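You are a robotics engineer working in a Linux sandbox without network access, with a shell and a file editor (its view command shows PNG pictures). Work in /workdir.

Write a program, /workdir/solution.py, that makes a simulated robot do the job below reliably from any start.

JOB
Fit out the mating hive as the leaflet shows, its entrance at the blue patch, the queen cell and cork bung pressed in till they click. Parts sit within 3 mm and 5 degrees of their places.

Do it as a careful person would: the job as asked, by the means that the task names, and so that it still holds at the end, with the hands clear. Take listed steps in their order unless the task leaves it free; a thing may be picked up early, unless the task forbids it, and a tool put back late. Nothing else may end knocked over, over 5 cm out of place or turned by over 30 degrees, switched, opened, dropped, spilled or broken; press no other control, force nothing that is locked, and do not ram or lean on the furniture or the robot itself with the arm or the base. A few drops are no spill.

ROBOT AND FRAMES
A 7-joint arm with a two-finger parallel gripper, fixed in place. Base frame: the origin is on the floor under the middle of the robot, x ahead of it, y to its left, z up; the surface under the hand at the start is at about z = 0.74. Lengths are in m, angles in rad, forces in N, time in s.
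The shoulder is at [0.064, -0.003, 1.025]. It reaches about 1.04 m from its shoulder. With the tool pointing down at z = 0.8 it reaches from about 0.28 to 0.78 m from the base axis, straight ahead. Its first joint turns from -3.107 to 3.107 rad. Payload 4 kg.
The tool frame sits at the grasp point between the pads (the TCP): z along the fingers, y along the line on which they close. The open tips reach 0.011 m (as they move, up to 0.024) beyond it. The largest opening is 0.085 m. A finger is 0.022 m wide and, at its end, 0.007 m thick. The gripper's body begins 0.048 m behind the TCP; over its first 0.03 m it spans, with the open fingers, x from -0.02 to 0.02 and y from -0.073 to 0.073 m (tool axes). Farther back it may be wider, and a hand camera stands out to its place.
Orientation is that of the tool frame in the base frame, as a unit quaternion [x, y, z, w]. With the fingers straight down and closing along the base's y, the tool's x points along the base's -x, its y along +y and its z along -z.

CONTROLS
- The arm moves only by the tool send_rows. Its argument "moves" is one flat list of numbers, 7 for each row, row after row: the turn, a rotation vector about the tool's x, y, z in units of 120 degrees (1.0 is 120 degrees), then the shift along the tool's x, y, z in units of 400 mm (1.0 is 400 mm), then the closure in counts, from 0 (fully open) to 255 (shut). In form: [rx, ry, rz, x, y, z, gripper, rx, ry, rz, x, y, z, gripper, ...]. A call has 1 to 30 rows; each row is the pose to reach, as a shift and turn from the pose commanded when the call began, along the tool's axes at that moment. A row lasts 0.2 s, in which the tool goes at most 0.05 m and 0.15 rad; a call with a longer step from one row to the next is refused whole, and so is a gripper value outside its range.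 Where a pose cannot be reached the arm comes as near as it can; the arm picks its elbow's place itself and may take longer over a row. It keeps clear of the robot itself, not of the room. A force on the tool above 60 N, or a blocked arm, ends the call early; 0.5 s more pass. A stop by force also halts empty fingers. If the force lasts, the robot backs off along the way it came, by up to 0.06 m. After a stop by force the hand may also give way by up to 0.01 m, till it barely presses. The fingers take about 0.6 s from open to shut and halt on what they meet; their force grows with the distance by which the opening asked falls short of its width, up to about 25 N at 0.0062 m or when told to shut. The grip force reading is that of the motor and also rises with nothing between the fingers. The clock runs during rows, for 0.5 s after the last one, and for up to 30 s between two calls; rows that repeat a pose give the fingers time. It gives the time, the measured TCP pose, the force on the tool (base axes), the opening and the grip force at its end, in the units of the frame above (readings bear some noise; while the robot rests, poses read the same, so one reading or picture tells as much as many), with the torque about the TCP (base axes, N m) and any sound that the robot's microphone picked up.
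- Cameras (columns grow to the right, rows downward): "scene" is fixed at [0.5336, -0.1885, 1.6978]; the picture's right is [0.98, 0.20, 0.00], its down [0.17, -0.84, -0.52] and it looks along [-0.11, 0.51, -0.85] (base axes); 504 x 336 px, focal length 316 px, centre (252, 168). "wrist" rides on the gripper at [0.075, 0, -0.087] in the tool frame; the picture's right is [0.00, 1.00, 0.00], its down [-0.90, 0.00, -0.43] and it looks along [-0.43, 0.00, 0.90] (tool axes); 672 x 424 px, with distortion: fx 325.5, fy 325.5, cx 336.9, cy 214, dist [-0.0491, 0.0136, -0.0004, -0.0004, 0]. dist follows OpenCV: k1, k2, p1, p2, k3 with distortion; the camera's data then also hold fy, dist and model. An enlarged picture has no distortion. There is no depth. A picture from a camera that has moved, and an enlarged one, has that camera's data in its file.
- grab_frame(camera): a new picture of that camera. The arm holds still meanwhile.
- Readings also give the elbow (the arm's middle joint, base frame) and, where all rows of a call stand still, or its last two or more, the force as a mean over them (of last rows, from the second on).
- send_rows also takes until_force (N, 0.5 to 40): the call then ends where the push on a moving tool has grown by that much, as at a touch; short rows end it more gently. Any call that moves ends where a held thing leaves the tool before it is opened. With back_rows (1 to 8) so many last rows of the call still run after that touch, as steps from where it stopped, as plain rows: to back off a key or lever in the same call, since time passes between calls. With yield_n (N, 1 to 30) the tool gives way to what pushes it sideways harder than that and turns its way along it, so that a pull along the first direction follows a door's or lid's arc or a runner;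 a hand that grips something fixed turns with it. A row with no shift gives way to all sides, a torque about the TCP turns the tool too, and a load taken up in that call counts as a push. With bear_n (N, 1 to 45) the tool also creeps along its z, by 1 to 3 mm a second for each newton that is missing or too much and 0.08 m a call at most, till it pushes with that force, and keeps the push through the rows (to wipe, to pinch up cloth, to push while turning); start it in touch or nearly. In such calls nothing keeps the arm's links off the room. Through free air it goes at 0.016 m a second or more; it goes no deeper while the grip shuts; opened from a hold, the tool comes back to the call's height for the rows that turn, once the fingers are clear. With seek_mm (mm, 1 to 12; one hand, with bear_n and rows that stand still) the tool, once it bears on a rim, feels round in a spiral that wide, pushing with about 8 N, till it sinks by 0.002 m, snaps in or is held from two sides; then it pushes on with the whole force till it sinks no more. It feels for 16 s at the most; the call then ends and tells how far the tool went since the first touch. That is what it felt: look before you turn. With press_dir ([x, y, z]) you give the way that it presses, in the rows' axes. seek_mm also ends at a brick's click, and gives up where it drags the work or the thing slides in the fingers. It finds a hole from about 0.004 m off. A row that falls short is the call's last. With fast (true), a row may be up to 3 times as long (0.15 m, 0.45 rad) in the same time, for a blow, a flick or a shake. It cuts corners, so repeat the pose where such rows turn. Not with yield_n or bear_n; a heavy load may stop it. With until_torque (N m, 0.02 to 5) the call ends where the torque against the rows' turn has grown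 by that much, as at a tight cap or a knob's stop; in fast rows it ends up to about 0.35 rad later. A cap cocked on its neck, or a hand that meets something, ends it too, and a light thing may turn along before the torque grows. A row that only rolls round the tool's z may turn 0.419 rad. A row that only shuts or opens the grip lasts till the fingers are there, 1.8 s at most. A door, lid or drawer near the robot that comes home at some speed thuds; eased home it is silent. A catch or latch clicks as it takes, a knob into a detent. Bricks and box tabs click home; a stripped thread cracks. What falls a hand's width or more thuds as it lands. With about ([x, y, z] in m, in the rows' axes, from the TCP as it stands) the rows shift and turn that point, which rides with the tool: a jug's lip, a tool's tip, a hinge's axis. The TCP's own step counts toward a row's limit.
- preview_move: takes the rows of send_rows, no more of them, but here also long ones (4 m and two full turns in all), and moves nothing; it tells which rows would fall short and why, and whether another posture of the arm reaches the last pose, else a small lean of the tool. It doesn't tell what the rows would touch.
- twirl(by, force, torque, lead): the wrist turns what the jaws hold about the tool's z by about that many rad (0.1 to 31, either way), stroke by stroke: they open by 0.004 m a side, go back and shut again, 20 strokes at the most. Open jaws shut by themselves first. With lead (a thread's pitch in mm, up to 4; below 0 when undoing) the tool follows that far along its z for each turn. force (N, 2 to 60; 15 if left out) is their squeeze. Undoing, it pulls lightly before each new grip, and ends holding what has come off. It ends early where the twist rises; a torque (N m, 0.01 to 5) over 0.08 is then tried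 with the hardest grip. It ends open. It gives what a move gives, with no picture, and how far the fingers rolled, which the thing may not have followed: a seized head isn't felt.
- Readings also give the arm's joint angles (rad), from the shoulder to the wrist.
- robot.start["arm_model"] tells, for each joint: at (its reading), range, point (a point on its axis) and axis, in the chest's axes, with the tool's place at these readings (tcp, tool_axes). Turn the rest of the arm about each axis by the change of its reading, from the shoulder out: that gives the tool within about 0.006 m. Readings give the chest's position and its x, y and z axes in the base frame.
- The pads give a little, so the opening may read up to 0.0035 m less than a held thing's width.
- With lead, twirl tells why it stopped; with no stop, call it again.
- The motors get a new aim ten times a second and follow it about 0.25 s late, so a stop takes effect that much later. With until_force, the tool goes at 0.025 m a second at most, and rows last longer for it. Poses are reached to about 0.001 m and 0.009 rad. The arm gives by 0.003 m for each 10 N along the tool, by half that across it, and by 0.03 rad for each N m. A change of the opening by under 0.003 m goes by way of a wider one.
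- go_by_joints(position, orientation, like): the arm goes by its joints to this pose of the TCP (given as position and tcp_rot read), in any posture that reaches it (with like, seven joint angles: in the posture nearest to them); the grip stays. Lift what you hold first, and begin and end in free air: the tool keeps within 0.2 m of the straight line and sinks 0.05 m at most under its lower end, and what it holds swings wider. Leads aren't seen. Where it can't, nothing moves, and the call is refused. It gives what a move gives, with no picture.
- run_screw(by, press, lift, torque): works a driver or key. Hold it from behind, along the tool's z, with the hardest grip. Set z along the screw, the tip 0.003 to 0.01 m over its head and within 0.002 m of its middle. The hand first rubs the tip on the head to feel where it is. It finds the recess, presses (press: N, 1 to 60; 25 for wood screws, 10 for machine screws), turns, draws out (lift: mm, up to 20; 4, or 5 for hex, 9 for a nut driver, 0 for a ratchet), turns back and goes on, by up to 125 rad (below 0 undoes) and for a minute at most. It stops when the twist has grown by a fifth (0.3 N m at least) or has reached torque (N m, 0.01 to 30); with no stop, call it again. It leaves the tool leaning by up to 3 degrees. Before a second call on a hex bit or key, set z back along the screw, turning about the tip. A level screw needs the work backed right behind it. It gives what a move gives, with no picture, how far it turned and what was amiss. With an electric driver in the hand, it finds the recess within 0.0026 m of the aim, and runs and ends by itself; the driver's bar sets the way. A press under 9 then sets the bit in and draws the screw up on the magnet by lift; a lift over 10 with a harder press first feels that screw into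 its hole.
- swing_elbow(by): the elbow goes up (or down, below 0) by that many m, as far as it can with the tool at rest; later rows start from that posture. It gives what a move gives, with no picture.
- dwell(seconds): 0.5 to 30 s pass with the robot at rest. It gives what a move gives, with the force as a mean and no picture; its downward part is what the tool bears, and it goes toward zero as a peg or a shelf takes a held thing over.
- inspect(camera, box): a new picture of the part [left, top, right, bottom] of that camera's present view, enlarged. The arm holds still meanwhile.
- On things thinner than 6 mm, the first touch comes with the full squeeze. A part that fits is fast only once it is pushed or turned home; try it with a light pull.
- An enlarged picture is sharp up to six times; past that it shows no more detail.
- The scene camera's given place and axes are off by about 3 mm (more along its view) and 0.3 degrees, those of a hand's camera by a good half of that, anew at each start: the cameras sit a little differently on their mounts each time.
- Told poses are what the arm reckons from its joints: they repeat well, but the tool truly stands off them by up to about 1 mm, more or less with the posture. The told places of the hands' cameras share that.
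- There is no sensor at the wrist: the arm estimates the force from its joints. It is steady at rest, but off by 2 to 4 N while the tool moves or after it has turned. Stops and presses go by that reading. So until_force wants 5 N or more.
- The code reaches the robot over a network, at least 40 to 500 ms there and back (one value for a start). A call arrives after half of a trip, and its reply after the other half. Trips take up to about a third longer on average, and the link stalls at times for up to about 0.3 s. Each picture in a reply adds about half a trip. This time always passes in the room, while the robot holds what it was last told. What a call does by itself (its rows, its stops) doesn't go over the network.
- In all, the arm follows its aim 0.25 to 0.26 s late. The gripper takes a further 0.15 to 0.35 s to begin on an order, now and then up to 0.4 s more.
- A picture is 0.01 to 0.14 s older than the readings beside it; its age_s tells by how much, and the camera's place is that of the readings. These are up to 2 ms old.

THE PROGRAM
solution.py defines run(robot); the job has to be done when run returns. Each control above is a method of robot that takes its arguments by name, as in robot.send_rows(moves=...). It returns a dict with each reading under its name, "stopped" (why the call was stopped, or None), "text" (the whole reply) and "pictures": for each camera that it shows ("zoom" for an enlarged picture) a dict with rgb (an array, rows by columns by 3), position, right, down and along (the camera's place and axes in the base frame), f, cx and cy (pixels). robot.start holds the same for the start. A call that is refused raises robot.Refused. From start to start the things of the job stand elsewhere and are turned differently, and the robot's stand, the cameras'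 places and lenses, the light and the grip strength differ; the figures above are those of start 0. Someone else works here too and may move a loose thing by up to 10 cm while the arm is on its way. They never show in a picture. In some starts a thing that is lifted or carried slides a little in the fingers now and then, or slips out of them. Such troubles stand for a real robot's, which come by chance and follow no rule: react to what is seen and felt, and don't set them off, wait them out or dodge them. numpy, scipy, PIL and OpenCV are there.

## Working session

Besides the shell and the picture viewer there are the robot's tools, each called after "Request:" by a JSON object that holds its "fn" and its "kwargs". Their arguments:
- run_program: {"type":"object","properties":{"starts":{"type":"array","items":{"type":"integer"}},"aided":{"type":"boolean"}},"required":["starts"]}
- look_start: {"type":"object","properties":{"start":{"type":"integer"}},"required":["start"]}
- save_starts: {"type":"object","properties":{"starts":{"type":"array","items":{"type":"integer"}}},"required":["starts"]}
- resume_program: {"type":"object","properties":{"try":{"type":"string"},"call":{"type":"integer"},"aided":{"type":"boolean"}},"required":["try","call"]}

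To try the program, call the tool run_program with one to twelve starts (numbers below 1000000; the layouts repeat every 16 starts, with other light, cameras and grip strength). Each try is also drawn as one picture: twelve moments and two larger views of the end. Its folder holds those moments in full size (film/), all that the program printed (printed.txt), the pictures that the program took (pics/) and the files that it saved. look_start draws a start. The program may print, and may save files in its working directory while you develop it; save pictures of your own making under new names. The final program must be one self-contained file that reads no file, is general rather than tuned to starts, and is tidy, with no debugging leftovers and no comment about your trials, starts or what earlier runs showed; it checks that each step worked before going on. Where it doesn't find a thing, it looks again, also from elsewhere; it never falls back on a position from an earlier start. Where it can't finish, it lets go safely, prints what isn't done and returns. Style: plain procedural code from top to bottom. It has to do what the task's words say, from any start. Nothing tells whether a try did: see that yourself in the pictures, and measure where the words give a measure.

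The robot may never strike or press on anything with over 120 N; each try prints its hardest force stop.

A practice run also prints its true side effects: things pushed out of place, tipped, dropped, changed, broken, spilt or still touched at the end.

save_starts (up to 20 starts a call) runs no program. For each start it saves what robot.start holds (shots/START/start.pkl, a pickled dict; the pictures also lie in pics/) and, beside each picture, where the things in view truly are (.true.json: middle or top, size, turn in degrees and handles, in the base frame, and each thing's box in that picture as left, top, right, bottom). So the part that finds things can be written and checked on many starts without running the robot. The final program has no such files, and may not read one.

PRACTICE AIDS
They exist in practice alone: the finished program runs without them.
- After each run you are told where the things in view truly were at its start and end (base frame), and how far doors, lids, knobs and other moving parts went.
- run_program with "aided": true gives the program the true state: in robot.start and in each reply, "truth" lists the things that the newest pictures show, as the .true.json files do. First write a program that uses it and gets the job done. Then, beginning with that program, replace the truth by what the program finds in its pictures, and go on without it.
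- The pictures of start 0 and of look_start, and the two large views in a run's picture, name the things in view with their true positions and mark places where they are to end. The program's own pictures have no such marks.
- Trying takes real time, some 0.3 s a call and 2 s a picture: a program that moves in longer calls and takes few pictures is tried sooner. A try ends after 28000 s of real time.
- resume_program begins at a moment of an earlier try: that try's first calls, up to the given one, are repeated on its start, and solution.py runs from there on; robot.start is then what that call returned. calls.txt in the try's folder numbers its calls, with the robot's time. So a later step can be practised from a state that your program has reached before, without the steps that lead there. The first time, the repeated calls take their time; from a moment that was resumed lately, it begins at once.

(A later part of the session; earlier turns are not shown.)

View /workdir/tmp/a.png

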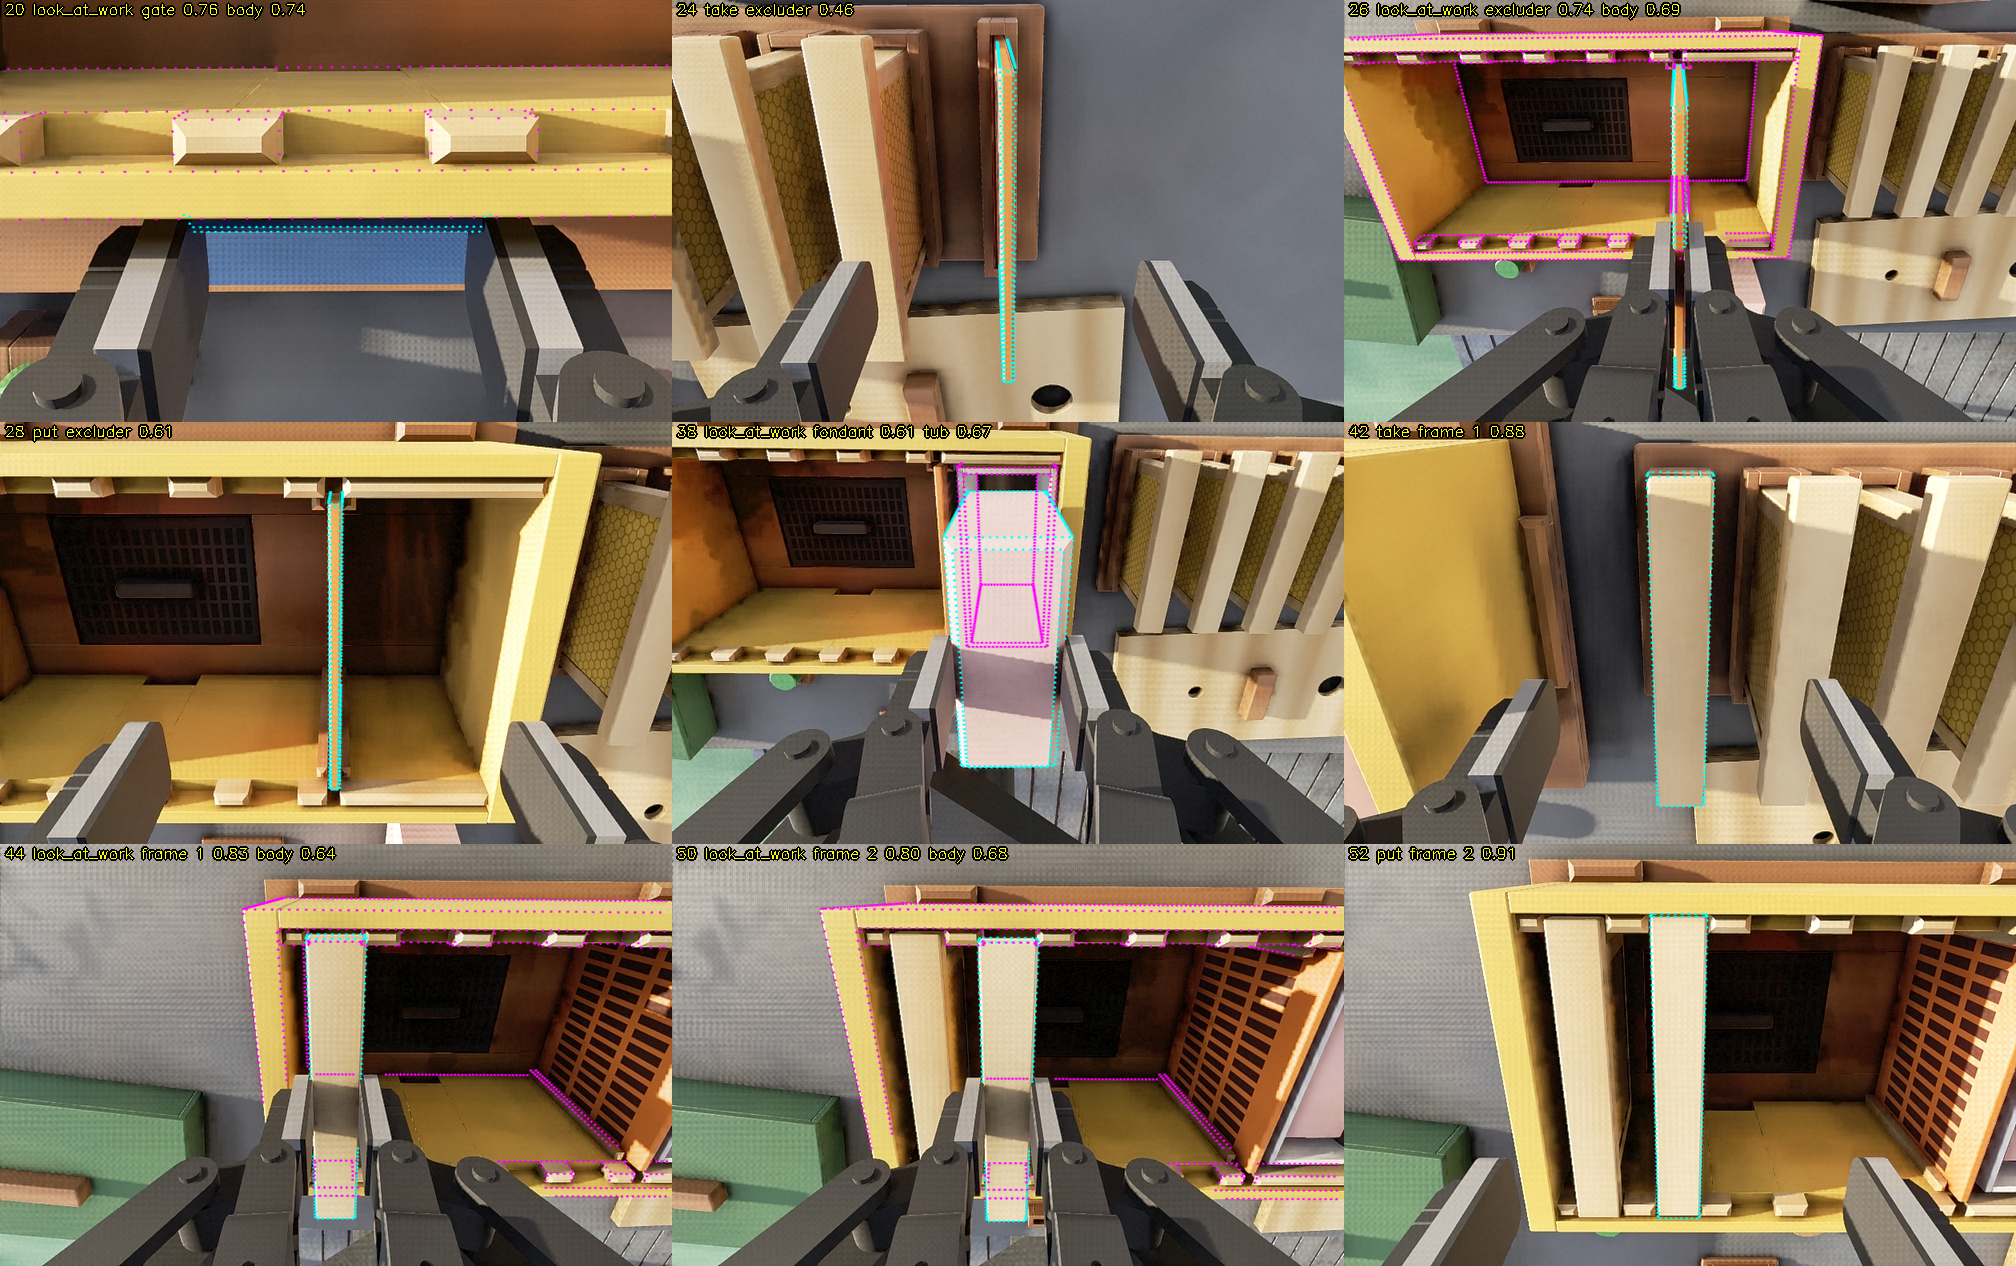

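```bash
cd /workdir; ls; ls dev tmp runs | head -100; cat dev/mk.sh; wc -l dev/*.py
```

```text
dev
pics
runs
shots
solution.py
start0
tmp
dev:
e1.py
e2.py
e3.py
e4.py
e5.py
e6.py
e7.py
hooks.py
lib0.py
meas.py
mk.sh
off.py
p1.py
p2.py
p3.py
p5.py
p6.py

runs:
002_start1
003_start0
004_start0
005_start2
006_start2
007_start15
008_start2
008_start4
009_start16
009_start17
009_start18
009_start19
009_start20
009_start21
009_start22
009_start23
010_start24
010_start25
010_start26
010_start27
010_start28
010_start29
010_start30
010_start31
011_start27
012_start27

tmp:
a.png
all.png
b.png
bodypar.pkl
bundle.py
cal.pkl
cal2.pkl
floorpar.pkl
m.py
mont.py
plan.py
pm.py
show.py
t.py
#!/bin/bash
cd /workdir; cat dev/p[0-9].py "$@" dev/hooks.py > solution.py; python3 -c "import solution"
   18 dev/e1.py
   34 dev/e2.py
   36 dev/e3.py
   32 dev/e4.py
   33 dev/e5.py
   32 dev/e6.py
   39 dev/e7.py
   44 dev/hooks.py
   45 dev/lib0.py
  105 dev/meas.py
   66 dev/off.py
  339 dev/p1.py
  182 dev/p2.py
  184 dev/p3.py
  100 dev/p5.py
   97 dev/p6.py
 1386 total
```

```bash
cd /workdir; cat dev/p1.py
```

```text
"""Fit out the mating hive as its leaflet shows.

Every part has a small model (solids and edges).  The models are searched for
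and fitted in the hand camera's pictures: on the table before a part is picked
up, in the fingers before it is put in, and in the hive afterwards.

Lengths are in mm and angles in degrees.  A pose is a 4 x 4 matrix.  A part's
own frame lies in the middle of its foot.  The hive's frame lies on the floor
board under the middle of the body, x toward the feeder, -y toward the entrance.
"""
import cv2
import numpy as np
from scipy.ndimage import gaussian_filter1d
from scipy.optimize import least_squares
from scipy.spatial import ConvexHull
from scipy.spatial.transform import Rotation

# What is known about the robot and the things while the program runs.
state = {}


# ---------------------------------------------------------------- poses

def shift(x=0.0, y=0.0, z=0.0):
    pose = np.eye(4)
    pose[:3, 3] = x, y, z
    return pose


def turn(x=0.0, y=0.0, z=0.0):
    pose = np.eye(4)
    pose[:3, :3] = cv2.Rodrigues(np.radians([x, y, z]).astype(float))[0]
    return pose


def inverse(pose):
    return np.linalg.inv(pose)


def apply(pose, points):
    return np.asarray(points, float) @ pose[:3, :3].T + pose[:3, 3]


def rotation_of(pose):
    return Rotation.from_matrix(pose[:3, :3]).as_rotvec(degrees=True)


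def length(vectors):
    return np.linalg.norm(vectors, axis=-1)


def unit(vectors):
    return np.asarray(vectors, float) / (length(vectors)[..., None] + 1e-12)


def heading(vector):
    return float(np.degrees(np.arctan2(vector[1], vector[0])))


def angle_between(a, b):
    return float(np.degrees(np.arccos(np.clip(unit(a) @ unit(b), -1, 1))))


def wrap(angle):
    return (angle + 180.0) % 360.0 - 180.0


def sin(angle):
    return np.sin(np.radians(angle))


def cos(angle):
    return np.cos(np.radians(angle))


def blend(a, b, share):
    pose = a @ turn(*(rotation_of(inverse(a) @ b) * share))
    pose[:3, 3] += (b[:3, 3] - a[:3, 3]) * share
    return pose


UP = np.array([0.0, 0.0, 1.0])
DOWN = turn(x=180)
TABLE = 740.0
FLOOR_HEIGHT = 28.0


# ---------------------------------------------------------------- shapes

def rectangle(x0, x1, y0, y1, z):
    return np.array([(x0, y0, z), (x1, y0, z), (x1, y1, z), (x0, y1, z)], float)


def centred(half_x, half_y, z, x=0.0, y=0.0):
    return rectangle(x - half_x, x + half_x, y - half_y, y + half_y, z)


def circle(radius, z, x=0.0, count=32):
    angles = np.arange(count) * 360.0 / count
    return np.stack([x + radius * cos(angles), radius * sin(angles), np.full(count, z)], 1)


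def outline(*rings):
    return [(a, b) for ring in rings for a, b in zip(ring, np.roll(ring, -1, 0))]


def cage(low, high):
    return outline(low, high) + list(zip(low, high))


def solid(*rings):
    """A convex solid: its corners and the planes of its faces."""
    corners = np.concatenate(rings)
    planes = np.unique(ConvexHull(corners).equations.round(5), axis=0)
    return {"corners": corners, "planes": planes}


def box(x0, x1, y0, y1, z0, z1):
    return solid(rectangle(x0, x1, y0, y1, z0), rectangle(x0, x1, y0, y1, z1))


def drum(radius, z0, z1):
    return solid(circle(radius, z0, count=16), circle(radius, z1, count=16))


def dotted(edges, spacing):
    """Points along edges, with the edges' directions."""
    points, ways = [np.zeros((0, 3))], [np.zeros((0, 3))]
    for a, b in np.array(edges, float).reshape(-1, 2, 3):
        count = max(1, int(length(b - a) / spacing))
        points.append(a + (b - a) * (np.arange(count)[:, None] + 0.5) / count)
        ways.append(np.tile(unit(b - a), (count, 1)))
    return np.concatenate(points), np.concatenate(ways)


def model(solids, edges=(), spacing=2.5, barrels=()):
    """Barrels (radius, z0, z1) are round sides, whose outline depends on the eye."""
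    corners = np.concatenate([piece["corners"] for piece in solids])
    low, high = corners.min(0), corners.max(0)
    return {"solids": solids, "dots": dotted(edges, spacing), "spacing": spacing, "barrels": barrels,
            "corners": corners, "low": low, "high": high, "middle": (low + high) / 2}


def floor_model():
    cleats = [box(x - 6, x + 6, -40, 40, 0, 10) for x in (-137, 137)]
    cleats += [box(x - 18, x + 18, y - 5.5, y + 5.5, 0, 10) for x in (-103, 103) for y in (-74.4, 74.4)]
    edges = outline(rectangle(-142, 142, -114, 80, 0), rectangle(-75, 5, -111.5, -86.5, 0),
                    centred(50.8, 35.8, 0, x=-35))
    board = [box(-142, 142, -114, 80, -28, -5), box(-142, -85.8, -114, 80, -9, 0), box(15.8, 142, -114, 80, -9, 0),
             box(-142, 142, -114, -35.8, -9, 0), box(-142, 142, 35.8, 80, -9, 0)]
    return model(board + cleats, edges)


def grille_model():
    slots = [centred(1.85, 4.2, 4, x=0.4 + 5.95 * (i - 7.5), y=10.1 * (j - 2.5))
             for i in range(16) for j in range(6)]
    edges = outline(centred(50, 35, 4), centred(20, 4, 17), *slots)
    return model([box(-50, 50, -35, 35, 0, 4), box(-20, 20, -4, 4, 3, 17)], edges, spacing=4.3)


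def body_model():
    solids = [box(-130, -119, -68, 68, 0, 100), box(119, 130, -68, 68, 0, 100)]
    edges = cage(centred(130, 68, 0), centred(130, 68, 100)) + outline(centred(119, 62, 100))
    spacers = [(x - 6.8, x + 6.8) for x in (-82.5, -49.5, -16.5, 16.5)] + [(-119, -108.7), (42.7, 54.5), (61, 119)]
    for side in (-1, 1):
        solids += [box(-130, 130, 62 * side, 68 * side, 0, 100), box(-130, 130, 56 * side, 68 * side, 0, 88)]
        edges += [((-119, 56 * side, z), (119, 56 * side, z)) for z in (0, 88)]
        for x0, x1 in spacers:
            solids.append(box(x0, x1, 56 * side, 63 * side, 87, 97))
            edges += outline(rectangle(x0, x1, 56 * side, 62 * side, 96.5))[0:2]
            edges += [((x0, 56 * side, 96.5), (x0, 62 * side, 96.5))]
            edges += [((x, 56 * side, 88), (x, 56 * side, 96.5)) for x in (x0, x1)]
        for x0 in (51, 60.5):
            solids.append(box(x0, x0 + 4, 51 * side, 57 * side, 0, 86))
            edges += [((x, 51 * side, 0), (x, 51 * side, 83)) for x in (x0, x0 + 4)]
        solids.append(box(-35 + 22.7 * side, -35 + 28 * side, -78, -67, 0, 25))
        solids.append(box(-35 + 17 * side, -35 + 28 * side, -78, -75, 0, 25))
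        edges += outline(rectangle(-35 + 17 * side, -35 + 28 * side, -78, -75, 25))
        edges += [((119 * side, -56, 0), (119 * side, 56, 0))]
    return model(solids, edges, spacing=2.8)


def slab_model(half_x, half_y, height, bevel, spacing):
    """An upright block with bevels round its top and its foot."""
    foot, top = centred(half_x - bevel, half_y - bevel, 0), centred(half_x - bevel, half_y - bevel, height)
    low, high = centred(half_x, half_y, bevel), centred(half_x, half_y, height - bevel)
    return model([solid(foot, low, high, top)], cage(low, high) + outline(top), spacing)


def tub_model():
    solids = [box(-25, 25, -53, 53, 0, 3)]
    for side in (-1, 1):
        solids += [box(22 * side, 25 * side, -53, 53, 0, 92), box(-25, 25, 50 * side, 53 * side, 0, 92)]
    return model(solids, cage(centred(25, 53, 0), centred(25, 53, 92)) + cage(centred(22, 50, 3), centred(22, 50, 92)))


def frame_model():
    edges = cage(centred(8.9, 60.9, 70.2), centred(8.9, 60.9, 79.8)) + cage(centred(6, 50, 0), centred(6, 50, 70))
    edges += [((x, y, 6), (x, y, 70)) for x in (-6, 6) for y in (-42, 42)]
    return model([box(-9, 9, -61, 61, 70, 80), box(-6, 6, -50, 50, 0, 72)], edges, spacing=2.0)


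def crown_model():
    edges = outline(centred(135, 73, 12), centred(10, 30, 26, x=10), circle(7.35, 12, x=-49.5), circle(13.2, 12, x=91))
    return model([box(-135, 135, -73, 73, 0, 12), box(0, 20, -30, 30, 10, 26)], edges)


def roof_model():
    edges = cage(centred(143, 81, 0), centred(143, 81, 42)) + outline(centred(60, 10, 58))
    return model([box(-143, 143, -81, 81, 0, 42), box(-60, 60, -10, 10, 40, 58)], edges)


def bung_model():
    return model([drum(13, 0, 12), drum(17, 10, 19), drum(16, 12, 20)], outline(circle(16, 20), circle(17, 19)),
                 spacing=1.5, barrels=[(17, 10, 19)])


def cell_model():
    edges = outline(circle(12, 37.5), circle(12, 26), circle(7, 18.5, count=16), circle(5, 16, count=16),
                    circle(3, 0, count=12))
    return model([drum(12, 26, 38), drum(7, 18.5, 28), drum(5, 5, 20), drum(3, 0, 7)], edges,
                 spacing=1.1, barrels=[(12, 26, 37), (7, 18.5, 26), (5, 5, 16)])


def leaflet_model():
    low, high = rectangle(-210, 210, -96.5, 96.5, 0), rectangle(-210, 210, 37, 40, 265)
    return model([solid(low, high)], outline(np.array([low[0], low[1], high[1], high[0]])), spacing=8)


def holders_model():
    """The frame rack, the gate's stand and the cell's block, in the hive's frame."""
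    return model([box(170, 425, -68, 68, -28, -20), box(-42, 12, -238, -222, -28, -4),
                  box(-131, -99, -161, -129, -28, 1), box(396, 408, -60, 60, -22, 0)]
                 + [box(x - 11, x + 11, -56, 56, -22, 0) for x in RACK_SLOTS])


def pads_model():
    """The pads of the wide open fingers, in the tool's frame."""
    edges = []
    for side in (-1, 1):
        edges += [((x, y * side, -26), (x, y * side, 6)) for x, y in ((11, 44.19), (11, 49.31), (-11, 42.64))]
        edges += [((-x, 42.64 * side, z), (x, 42.64 * side, z)) for x, z in ((6, 11), (10, -26.5))]
        edges += [((11, 44.5 * side, -26.5), (11, 49 * side, -26.5))]
    return model([box(-11, 11, 42.64 * side, 49.31 * side, -26.5, 11) for side in (-1, 1)], edges, spacing=1.0)


RACK_SLOTS = (195, 235, 275, 315, 355)
MODELS = {"floor": floor_model(), "grille": grille_model(), "body": body_model(),
          "gate": slab_model(22, 3, 52, 1, 1.0), "excluder": slab_model(2, 54.5, 96, 0.7, 2.0),
          "tub": tub_model(), "fondant": slab_model(18, 45, 80, 2.7, 2.0), "frame": frame_model(),
          "crown": crown_model(), "bung": bung_model(), "cell": cell_model(), "roof": roof_model(),
          "leaflet": leaflet_model(), "holders": holders_model(), "pads": pads_model(),
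          "robot": model([drum(62, 0, 400), box(-200, 130, -160, 160, -50, 10)])}


def kind_of(name):
    return name.split()[0]


def model_of(name):
    return MODELS[kind_of(name)]


def tip_reach(opening):
    """How far the finger tips stand beyond the TCP."""
    return -32.6 + np.sqrt(57.15 ** 2 - (opening / 2 - 4.9) ** 2)


def hand_model(opening):
    """The gripper with camera and wrist in the tool's frame; 'skin' are points on it."""
    opening = int(round(opening))
    hands = state.setdefault("hands", {})
    if opening not in hands:
        pad, tip = opening / 2, tip_reach(opening)
        pieces = [(circle(30, -62, count=12) * (0.7, 1.3, 1), circle(40, -85, count=12), 12),
                  (centred(20, 20, -48), centred(20, 38, -70), 10),
                  (circle(40, -85, count=12), circle(48, -150, count=12), 20),
                  (circle(48, -150, count=12), circle(55, -350, count=12), 30),
                  (rectangle(58, 94, -22, 22, -78), rectangle(58, 106, -22, 22, -120), 12),
                  (rectangle(40, 76, -47, 47, -125), rectangle(40, 76, -47, 47, -170), 20),
                  (rectangle(-60, -35, -25, 25, -87), rectangle(-60, -35, -25, 25, -135), 14)]
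        for side in (-1, 1):
            for half, (a0, a1, za), (b0, b1, zb), spacing in (
                    (11, (pad, pad + 7, tip), (pad, pad + 7, tip - 38), 3),
                    (7, (pad + 6, pad + 11.5, tip - 6), (pad + 6, pad + 14, tip - 11), 3),
                    (7, (pad + 6, pad + 14, tip - 11), (pad + 6, pad + 15, tip - 38), 5),
                    (14, (pad + 2, pad + 16, tip - 36), (pad + 2, pad + 33, tip - 56), 7),
                    (19.5, (pad + 2, pad + 14, tip - 39), (7, 19, -77), 7),
                    (14, (pad + 18, pad + 33, tip - 54), (45, 56 + opening / 5, -80), 9)):
                pieces.append((rectangle(-half, half, a0 * side, a1 * side, za),
                               rectangle(-half, half, b0 * side, b1 * side, zb), spacing))
        hands[opening] = model([solid(a, b) for a, b, _ in pieces])
        hands[opening]["fingers"] = model(hands[opening]["solids"][7:])
        hands[opening]["skin"] = np.concatenate(
            [hands[opening]["corners"]] + [dotted(cage(a, b), spacing)[0] for a, b, spacing in pieces])
    return hands[opening]


def skin_of(name):
    """Points on the box round a part."""
    (x0, y0, z0), (x1, y1, z1) = model_of(name)["low"], model_of(name)["high"]
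    low, high = rectangle(x0, x1, y0, y1, z0), rectangle(x0, x1, y0, y1, z1)
    ribs = [((x, y0, z0), (x, y1, z0)) for x in np.arange(x0, x1, 25)]
    return np.concatenate([low, high, dotted(cage(low, high) + ribs, 10)[0]])


def clearance(points, skip=(), enough=25.0):
    """The least distance from the points to the known things, up to enough."""
    least = enough
    for name, pose in state["places"].items():
        if name in skip:
            continue
        shape = model_of(name)
        local = apply(inverse(pose), points)
        local = local[((local > shape["low"] - least) & (local < shape["high"] + least)).all(1)]
        for piece in shape["solids"] if len(local) else ():
            least = min(least, (local @ piece["planes"][:, :3].T + piece["planes"][:, 3]).max(1).min())
    return least


def hidden(eye, points, screens):
    """Which points lie behind one of the screens, given as (model, pose, growth)."""
    behind = np.zeros(len(points), bool)
    for shape, pose, growth in screens:
        back = inverse(pose)
        local, origin = apply(back, points), apply(back, eye)
        ways = origin - local + 1e-9
        near, far = (shape["low"] - 2 - local) / ways, (shape["high"] + 2 - local) / ways
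        chosen = np.flatnonzero(np.maximum(np.minimum(near, far).max(1), 0) < np.maximum(near, far).min(1))
        for piece in shape["solids"] if len(chosen) else ():
            normals, offsets = piece["planes"][:, :3], piece["planes"][:, 3] - growth
            rate = ways[chosen] @ normals.T + 1e-12
            crossing = -(local[chosen] @ normals.T + offsets) / rate
            enters = np.where(rate < 0, crossing, 0).max(1).clip(0)
            leaves = np.where(rate > 0, crossing, 1).min(1).clip(None, 1)
            behind[chosen[enters < leaves]] = True
    return behind
```

```bash
cd /workdir; cat dev/p2.py dev/p3.py
```

```text
# ---------------------------------------------------------------- pictures

MOUNT = shift(75, 0, -87) @ turn(y=-25.5) @ turn(z=90)


def view_of(picture):
    """A picture without distortion, with the pose that its camera is told to have."""
    rgb, focal = np.ascontiguousarray(picture["rgb"]), picture["f"]
    centre = np.array([picture["cx"], picture["cy"]]) - 0.5
    if picture.get("dist") is not None:
        lens = np.array([[focal, 0, centre[0]], [0, focal, centre[1]], [0, 0, 1]])
        rgb = cv2.undistort(rgb, lens, np.array(picture["dist"], float))
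    told = shift(*(np.array(picture["position"]) * 1000))
    told[:3, :3] = Rotation.from_matrix(np.array([picture["right"], picture["down"], picture["along"]]).T).as_matrix()
    smooth = cv2.GaussianBlur(rgb.astype(np.float32), (0, 0), 0.8)
    return {"rgb": smooth, "focal": focal, "centre": centre, "size": np.array(rgb.shape[1::-1]),
            "camera": told, "screens": []}


def project(view, points):
    local = apply(inverse(view["camera"]), points)
    depth = np.maximum(local[..., 2], 1.0)
    return local[..., :2] / depth[..., None] * view["focal"] + view["centre"], depth


def in_frame(view, pixels, border=4):
    return ((pixels > border) & (pixels < view["size"] - 1 - border)).all(-1)


def sample(image, pixels):
    pixels = pixels.astype(np.float32)
    return cv2.remap(image, pixels[..., 0], pixels[..., 1], cv2.INTER_LINEAR, borderMode=cv2.BORDER_REPLICATE)


def snap(points=None, margin=12.0):
    """A picture from the hand, enlarged round the given points."""
    lens = dict(state["lens"], camera=state["tool"] @ state["mount"])
    size, half, middle = lens["size"], lens["size"] / 2, lens["size"] / 2
    if points is not None:
        pixels, depth = project(lens, points)
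        spare = (margin * lens["focal"] / depth)[:, None]
        low, high = (pixels - spare).min(0).clip(0, size), (pixels + spare).max(0).clip(0, size)
        half = size / 2 * np.clip(((high - low) / size).max(), 0.22, 1.0)
        middle = np.clip((low + high) / 2, half, size - half)
    corners = [int(round(value)) for value in (*(middle - half), *(middle + half))]
    take_readings(state["robot"].dwell(seconds=0.5))
    view = view_of(state["robot"].inspect(camera="wrist", box=corners)["pictures"]["zoom"])
    state["tool"][:3, :3] = (view["camera"] @ inverse(MOUNT))[:3, :3]
    view["tool"] = state["tool"]
    view["camera"] = view["tool"] @ state["mount"]
    view["screens"] = [(hand_model(state["opening"])["fingers"], view["tool"], 1.0)]
    return view


def screens_for(name):
    return [(model_of(other), pose, -0.4) for other, pose in state["places"].items() if other != name]


def visible_dots(name, pose, view, screens):
    """The points on a thing's edges that the view shows, and the edges' directions."""
    shape, eye = model_of(name), view["camera"][:3, 3]
    points, ways = shape["dots"]
    local_eye = apply(inverse(pose), eye)
    for radius, z0, z1 in shape["barrels"]:
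        if length(local_eye[:2]) > 2 * radius:
            spread = np.degrees(np.arccos(radius / length(local_eye[:2])))
            sides = [[(radius * cos(a), radius * sin(a), z) for z in (z0, z1)]
                     for a in (heading(local_eye) - spread, heading(local_eye) + spread)]
            more = dotted(sides, shape["spacing"])
            points, ways = np.concatenate([points, more[0]]), np.concatenate([ways, more[1]])
    points, ways = apply(pose, points), ways @ pose[:3, :3].T
    keep = in_frame(view, project(view, points)[0]) & (length(np.cross(ways, unit(points - eye))) > 0.1)
    points, ways = points[keep], ways[keep]
    keep = ~hidden(eye, points, [(shape, pose, -0.4)] + view["screens"] + screens)
    return points[keep], ways[keep]


def edge_profiles(view, points, ways, pivot, spread, reach):
    """Look for edges across each model edge, and tell how the pose moves it."""
    pixels, depth = project(view, points)
    step = project(view, points + 0.1 * ways)[0] - pixels
    along = unit(step)
    across = along[:, ::-1] * (1, -1)
    rays = (pixels - view["centre"]) / view["focal"]
    pull = np.c_[across, -(across * rays).sum(1)] * (view["focal"] / depth)[:, None] @ view["camera"][:3, :3].T
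    twist = np.cross(points - pivot[:3, 3], pull) * np.pi / 180
    slopes = np.c_[pull @ pivot[:3, :3], twist @ pivot[:3, :3]] * spread
    half = int(np.clip(reach * np.percentile(length(slopes), 90) + 6, 6, 90))
    offsets = np.arange(-half - 2, half + 3, dtype=float)
    lines = pixels[:, None] + across[:, None] * offsets[None, :, None]
    strip = sum(sample(view["rgb"], lines + along[:, None] * k) for k in (-3, -1.5, 0, 1.5, 3)) / 5
    rise = length(strip[:, 2:] - strip[:, :-2])
    left, here, right = rise[:, :-2], rise[:, 1:-1], rise[:, 2:]
    faint = 2.0 + 0.02 * strip[:, 2:-2].mean(2) + 1.2 * np.median(rise)
    strength = here ** 2 / (here ** 2 + faint ** 2) * ((here > left) & (here >= right)) * in_frame(view, lines[:, 2:-2], 2)
    exact = offsets[2:-2] + (0.5 * (left - right) / np.minimum(left - 2 * here + right, -1e-6)).clip(-0.5, 0.5)
    return {"slopes": slopes, "strength": strength, "exact": exact, "half": half,
            "scale": np.median(length(pull)), "share": (length(step) * 10 / length(pull)).clip(0.3, 1)}


def pull_to_edges(profiles, moves, home, blurs, trust):
    """Let trial moves of a pose slide to the nearest edges; gives moves, scores and the best one's firmness."""
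    for blur in blurs:
        tables = []
        for found in profiles:
            sigma = max(0.7, blur * found["scale"])
            weight = gaussian_filter1d(found["strength"], sigma, axis=1, mode="constant")
            target = gaussian_filter1d(found["strength"] * found["exact"], sigma, axis=1, mode="constant")
            tables.append((sigma, weight * sigma * 2.507, target / (weight + 1e-9)))
        for _ in range(3):
            firmness = np.tile(np.eye(6), (len(moves), 1, 1))
            drift = np.tile(home, (len(moves), 1))
            matched = np.zeros(len(moves))
            for found, (sigma, weight, target) in zip(profiles, tables):
                slopes, rows = found["slopes"], np.arange(len(found["slopes"]))
                columns = np.rint(moves @ slopes.T + found["half"]).astype(int).clip(0, 2 * found["half"])
                near = weight[rows, columns]
                matched += near.clip(0, 1) @ found["share"]
                near = near / (near + 0.3) * found["share"] * trust / sigma ** 2
                firmness += (near @ (slopes[:, :, None] * slopes[:, None]).reshape(-1, 36)).reshape(-1, 6, 6)
                drift += (near * target[rows, columns]) @ slopes
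            moves = np.linalg.solve(firmness, drift[..., None])[..., 0]
    best = np.argmax(matched * trust * 3 - 0.5 * ((moves - home) ** 2).sum(1))
    return moves[best], matched[best] / sum(found["share"].sum() for found in profiles), firmness[best]


def fit(name, pose, views, spread, pivot=None, screens=None):
    """Fit a thing's edges to the views.

    spread is how far the pose may be off: along and about the axes of the pivot.
    Gives the pose, the share of its edges that were found, and its firmness.
    """
    spread = np.maximum(np.array(spread, float), 1e-3)
    shape = model_of(name)
    pivot = shift(*apply(pose, shape["middle"])) if pivot is None else pivot
    screens = screens_for(name) if screens is None else screens
    trust = shape["spacing"] / 20
    widest = max(spread[:3].max(), np.radians(spread[3:].max()) * length(shape["high"] - shape["low"]) / 2)
    starts = np.random.default_rng(0).normal(size=(80, 6)) * np.linspace(0, 1.6, 80)[:, None] ** 0.5
    total, support, firmness = np.zeros(6), 0.0, np.eye(6)
    for moves, reach, first_blur in ((starts, 3.0, 0.3 * widest), (0.15 * starts[::4], 0.6, 0.05 * widest),
                                     (starts[:1], 0.1, 0.0)):
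        dots = [(view, *visible_dots(name, pose, view, screens)) for view in views]
        profiles = [edge_profiles(*seen, pivot, spread, reach) for seen in dots if len(seen[1]) > 5]
        if not profiles:
            return pose, 0.0, firmness
        blurs = [first_blur * 0.6 ** k for k in range(8) if first_blur * 0.6 ** k > 0.3] + [0.25]
        move, support, firmness = pull_to_edges(profiles, moves, -total, blurs, trust)
        total = total + move
        moved = pivot @ shift(*(move * spread)[:3]) @ turn(*(move * spread)[3:])
        pose, pivot = moved @ inverse(pivot) @ pose, moved
    return pose, support, firmness / np.outer(spread, spread)


def solve_mount(views, hive):
    """The camera's true place on the hand and the hive's pose, from views of the pads and the floor board."""
    on_hand = [dict(view, camera=MOUNT, screens=[]) for view in views]
    pose, _, firmness = fit("pads", np.eye(4), on_hand, (2, 2, 3, 0.4, 0.4, 0.4), screens=[])
    sightings = [("pads", np.eye(4), inverse(MOUNT) @ pose, np.linalg.inv(firmness))]
    for view in views:
        pose, support, firmness = fit("floor", hive, [view], (5, 5, 5, 1, 1, 1))
        if support > 0.5:
            doubt = np.linalg.inv(firmness) + np.diag([0.25, 0.25, 0.3, 0.15, 0.15, 0.05]) ** 2
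            sightings.append(("floor", view["tool"], inverse(view["camera"]) @ pose, doubt))

    def poses(values):
        return MOUNT @ shift(*values[:3]) @ turn(*values[3:6]), shift(*values[6:9]) @ turn(z=values[9])

    def misfit(values):
        mount, floor = poses(values)
        errors = [values[:6] / (2, 2, 3, 0.15, 0.15, 0.15)]
        for name, tool, seen, doubt in sightings:
            middle = shift(*MODELS[name]["middle"])
            found, wanted = tool @ mount @ seen @ middle, floor @ middle if name == "floor" else middle
            error = np.r_[found[:3, 3] - wanted[:3, 3], rotation_of(found @ inverse(wanted))]
            errors.append(np.linalg.solve(np.linalg.cholesky(doubt), error))
        return np.concatenate(errors)

    first = np.r_[np.zeros(6), hive[:3, 3], heading(hive[:3, 0])]
    return poses(least_squares(misfit, first, loss="soft_l1", f_scale=2).x)


# ---------------------------------------------------------------- moving the arm

SHOULDER = np.array([60.0, 0.0, 1025.0])
UPPER_ARM, FOREARM, HAND = 421.0, 314.5, 309.5


def take_readings(reply):
    tool = shift(*(np.array(reply["position"]) * 1000))
    tool[:3, :3] = Rotation.from_quat(reply["tcp_rot"]).as_matrix()
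    state.update(tool=tool, opening=reply["opening"] * 1000, joints=reply["joint angles"],
                 force=np.array(reply["wrist_force"]), reply=reply)


def posture(pose):
    """Joint angles for a pose with the elbow up, or None out of reach."""
    wrist = pose[:3, 3] - HAND * pose[:3, 2] - SHOULDER
    span = length(wrist)
    if not 250 < span < 726 or length(wrist[:2]) < 150:
        return None
    rise = 90 - angle_between(wrist, UP)
    shoulder = 90 - rise - np.degrees(np.arccos((UPPER_ARM ** 2 + span ** 2 - FOREARM ** 2) / (2 * UPPER_ARM * span)))
    elbow = np.degrees(np.arccos((span ** 2 - UPPER_ARM ** 2 - FOREARM ** 2) / (2 * UPPER_ARM * FOREARM)))
    local = turn(y=-shoulder - elbow) @ turn(z=-heading(wrist)) @ pose
    bend = angle_between(local[:3, 2], UP)
    if bend > 113:
        return None
    return np.array([heading(wrist), shoulder, 0, elbow, -heading(local[:3, 2]), bend,
                     wrap(heading(pose[:3, 0]) - heading(wrist))])


def polar(pose):
    """A pose as bearing, radius, height, roll, and lean across and along the radius."""
    spoke = pose[:3, 3] - SHOULDER
    local = turn(z=-heading(spoke)) @ pose
    lean = unit(np.cross(-UP, local[:3, 2])) * angle_between(-UP, local[:3, 2])
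    roll = heading((turn(*-lean) @ local)[:3, 0])
    return np.array([heading(spoke), length(spoke[:2]), pose[2, 3], roll, lean[0], lean[1]])


def from_polar(values):
    bearing, radius, height, roll, lean_x, lean_y = values
    return (shift(*SHOULDER[:2]) @ turn(z=bearing) @ shift(radius, 0, height)
            @ turn(lean_x, lean_y) @ turn(z=roll) @ DOWN)


def send(poses, **options):
    """Send the tool through the poses.  Gives why it stopped early, or None."""
    for first in range(0, len(poses), 30):
        batch, moves = poses[first:first + 30], []
        for pose in batch:
            step = inverse(state["aim"]) @ pose
            moves += [*(rotation_of(step) / 120), *(step[:3, 3] / 400), state["closure"]]
        take_readings(state["robot"].send_rows(moves=[float(value) for value in moves], **options))
        if state["reply"]["stopped"]:
            line = [blend(a, b, share) for a, b in zip([state["aim"]] + batch, batch) for share in np.linspace(0, 1, 60)]
            nearest = min(line, key=lambda pose: pose_gap(pose, state["tool"]))
            state["aim"] = nearest if pose_gap(nearest, state["tool"]) < 3 else state["tool"]
            return state["reply"]["stopped"]
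        state["aim"] = batch[-1]
    return None


def pose_gap(a, b):
    """How far apart two poses are; a degree counts as 2 mm."""
    return float(np.hypot(length(a[:3, 3] - b[:3, 3]), 2 * length(rotation_of(inverse(a) @ b))))


def paced(path, stride):
    """Rows along a path that start and end gently."""
    cost = np.cumsum([0] + [max(length(a[:3, 3] - b[:3, 3]) / stride, length(rotation_of(inverse(a) @ b)) / 7.5, 1e-6)
                            for a, b in zip(path, path[1:])])
    count = 1
    while True:
        speeds = np.minimum(np.minimum(np.arange(count) + 1, count - np.arange(count)) / 3, 1)
        if speeds.sum() >= cost[-1]:
            break
        count += 1
    marks = np.interp(np.cumsum(speeds) / speeds.sum() * cost[-1], cost, np.arange(len(path)))
    legs = np.minimum(marks.astype(int), len(path) - 2)
    return [blend(path[leg], path[leg + 1], mark - leg) for leg, mark in zip(legs, marks)]


def move(pose, stride=25.0, rest=0, **options):
    """Go straight to a pose."""
    return send(paced([state["aim"], pose], stride) + [pose] * rest, **options)


def feel(pose, force=7.0, stride=4.0):
    """Go slowly toward a pose till something pushes back."""
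    count = int(np.ceil(pose_gap(state["aim"], pose) / stride + 1e-6))
    return send([blend(state["aim"], pose, (k + 1) / count) for k in range(count)], until_force=force)


def grip(opening):
    state["closure"] = float(np.clip(255 * (1 - opening / 85), 0, 255))
    send([state["aim"]] * 2)


def moving_skin():
    """Points on the hand and on what it holds, in the tool's frame."""
    skin = hand_model(max(state["opening"], 85 * (1 - state["closure"] / 255)))["skin"][::3]
    if state["held"]:
        name, in_hand = state["held"]
        skin = np.concatenate([skin, apply(in_hand, skin_of(name))])
    return skin


def route(goal):
    """A free path to the goal: up, round the robot, and down."""
    start, end, skin = polar(state["aim"]), polar(goal), moving_skin()
    roll = np.degrees(state["joints"][6])
    start[3] = roll + wrap(start[3] - roll)
    if abs(start[3] + wrap(end[3] - start[3])) < 195:
        end[3] = start[3] + wrap(end[3] - start[3])
    for margin in (15, 8, 3):
        for lift in (0, 20, 45, 70, 100, 140, 190, 250):
            for radius in (900, 600, 500, 420):
                corners = np.array([start, start, start, end, end, end])
                corners[1:5, 2] = max(start[2], end[2]) + lift
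                corners[2:4, 1] = corners[2:4, 1].clip(None, radius)
                for k in (1, 4):
                    while posture(from_polar(corners[k])) is None and corners[k, 2] > corners[0 if k == 1 else 5, 2]:
                        corners[k, 2] -= 10
                path, free = [state["aim"]], True
                for leg, (a, b) in enumerate(zip(corners, corners[1:])):
                    count = int(np.ceil((np.abs(b - a) / (2.5, 20, 20, 6, 5, 5)).max()))
                    for k in range(count if free else 0):
                        path.append(from_polar(a + (b - a) * (k + 1) / count))
                        if leg in (1, 2, 3) and (posture(path[-1]) is None
                                                 or clearance(apply(path[-1], skin), enough=margin) < margin):
                            free = False
                            break
                if free:
                    return path + [goal]
    return None


def go_by_joints(pose):
    """Let the arm find a fresh posture with the elbow up."""
    like = np.radians(posture(pose)).clip(-2.9, 2.9)
    try:
        take_readings(state["robot"].go_by_joints(
            position=(pose[:3, 3] / 1000).tolist(), like=like.tolist(),
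            orientation=Rotation.from_matrix(pose[:3, :3]).as_quat().tolist()))
    except state["robot"].Refused:
        return False
    state["aim"] = state["tool"] if state["reply"]["stopped"] else pose
    return not state["reply"]["stopped"]


def travel(goal, opening=None):
    """Go to a pose through free air, and tell whether the tool got there."""
    if opening is not None:
        state["closure"] = 255 * (1 - opening / 85)
    for _ in range(3):
        path = [state["aim"], goal] if pose_gap(state["aim"], goal) < 12 else route(goal)
        if path is None:
            return False
        if send(paced(path, 30.0 if state["held"] else 45.0) + [goal] * 2):
            return False
        if pose_gap(state["tool"], goal) < 2.5:
            return True
        state["aim"] = state["tool"]
    return False


def viewpoint(target, distance, direction=UP, aim=10.0):
    """A tool pose from which the camera sees the target from about the given direction."""
    inward = unit(np.r_[SHOULDER[:2] - target[:2], 0])
    roll_now, choices = polar(state["aim"])[3], []
    for slant in (0, 0.15, -0.15, 0.3, -0.3, 0.5, 0.8):
        ray = -unit(unit(direction) + slant * inward)
        lean = turn(*(unit(np.cross(-UP, ray)) * angle_between(-UP, ray)))
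        for roll in range(-165, 166, 15):
            camera = shift(*(target - distance * ray)) @ lean @ turn(z=heading(-inward) + roll - 90) @ DOWN @ turn(x=-aim)
            pose = camera @ inverse(state["mount"])
            if posture(pose) is not None:
                choices.append((200 * abs(slant) + 0.1 * abs(roll - roll_now) + angle_between(pose[:3, 2], -UP), pose))
    for _, pose in sorted(choices, key=lambda choice: choice[0]):
        if clearance(apply(pose, hand_model(85)["skin"][::3])) > 20:
            return pose
    return None
```

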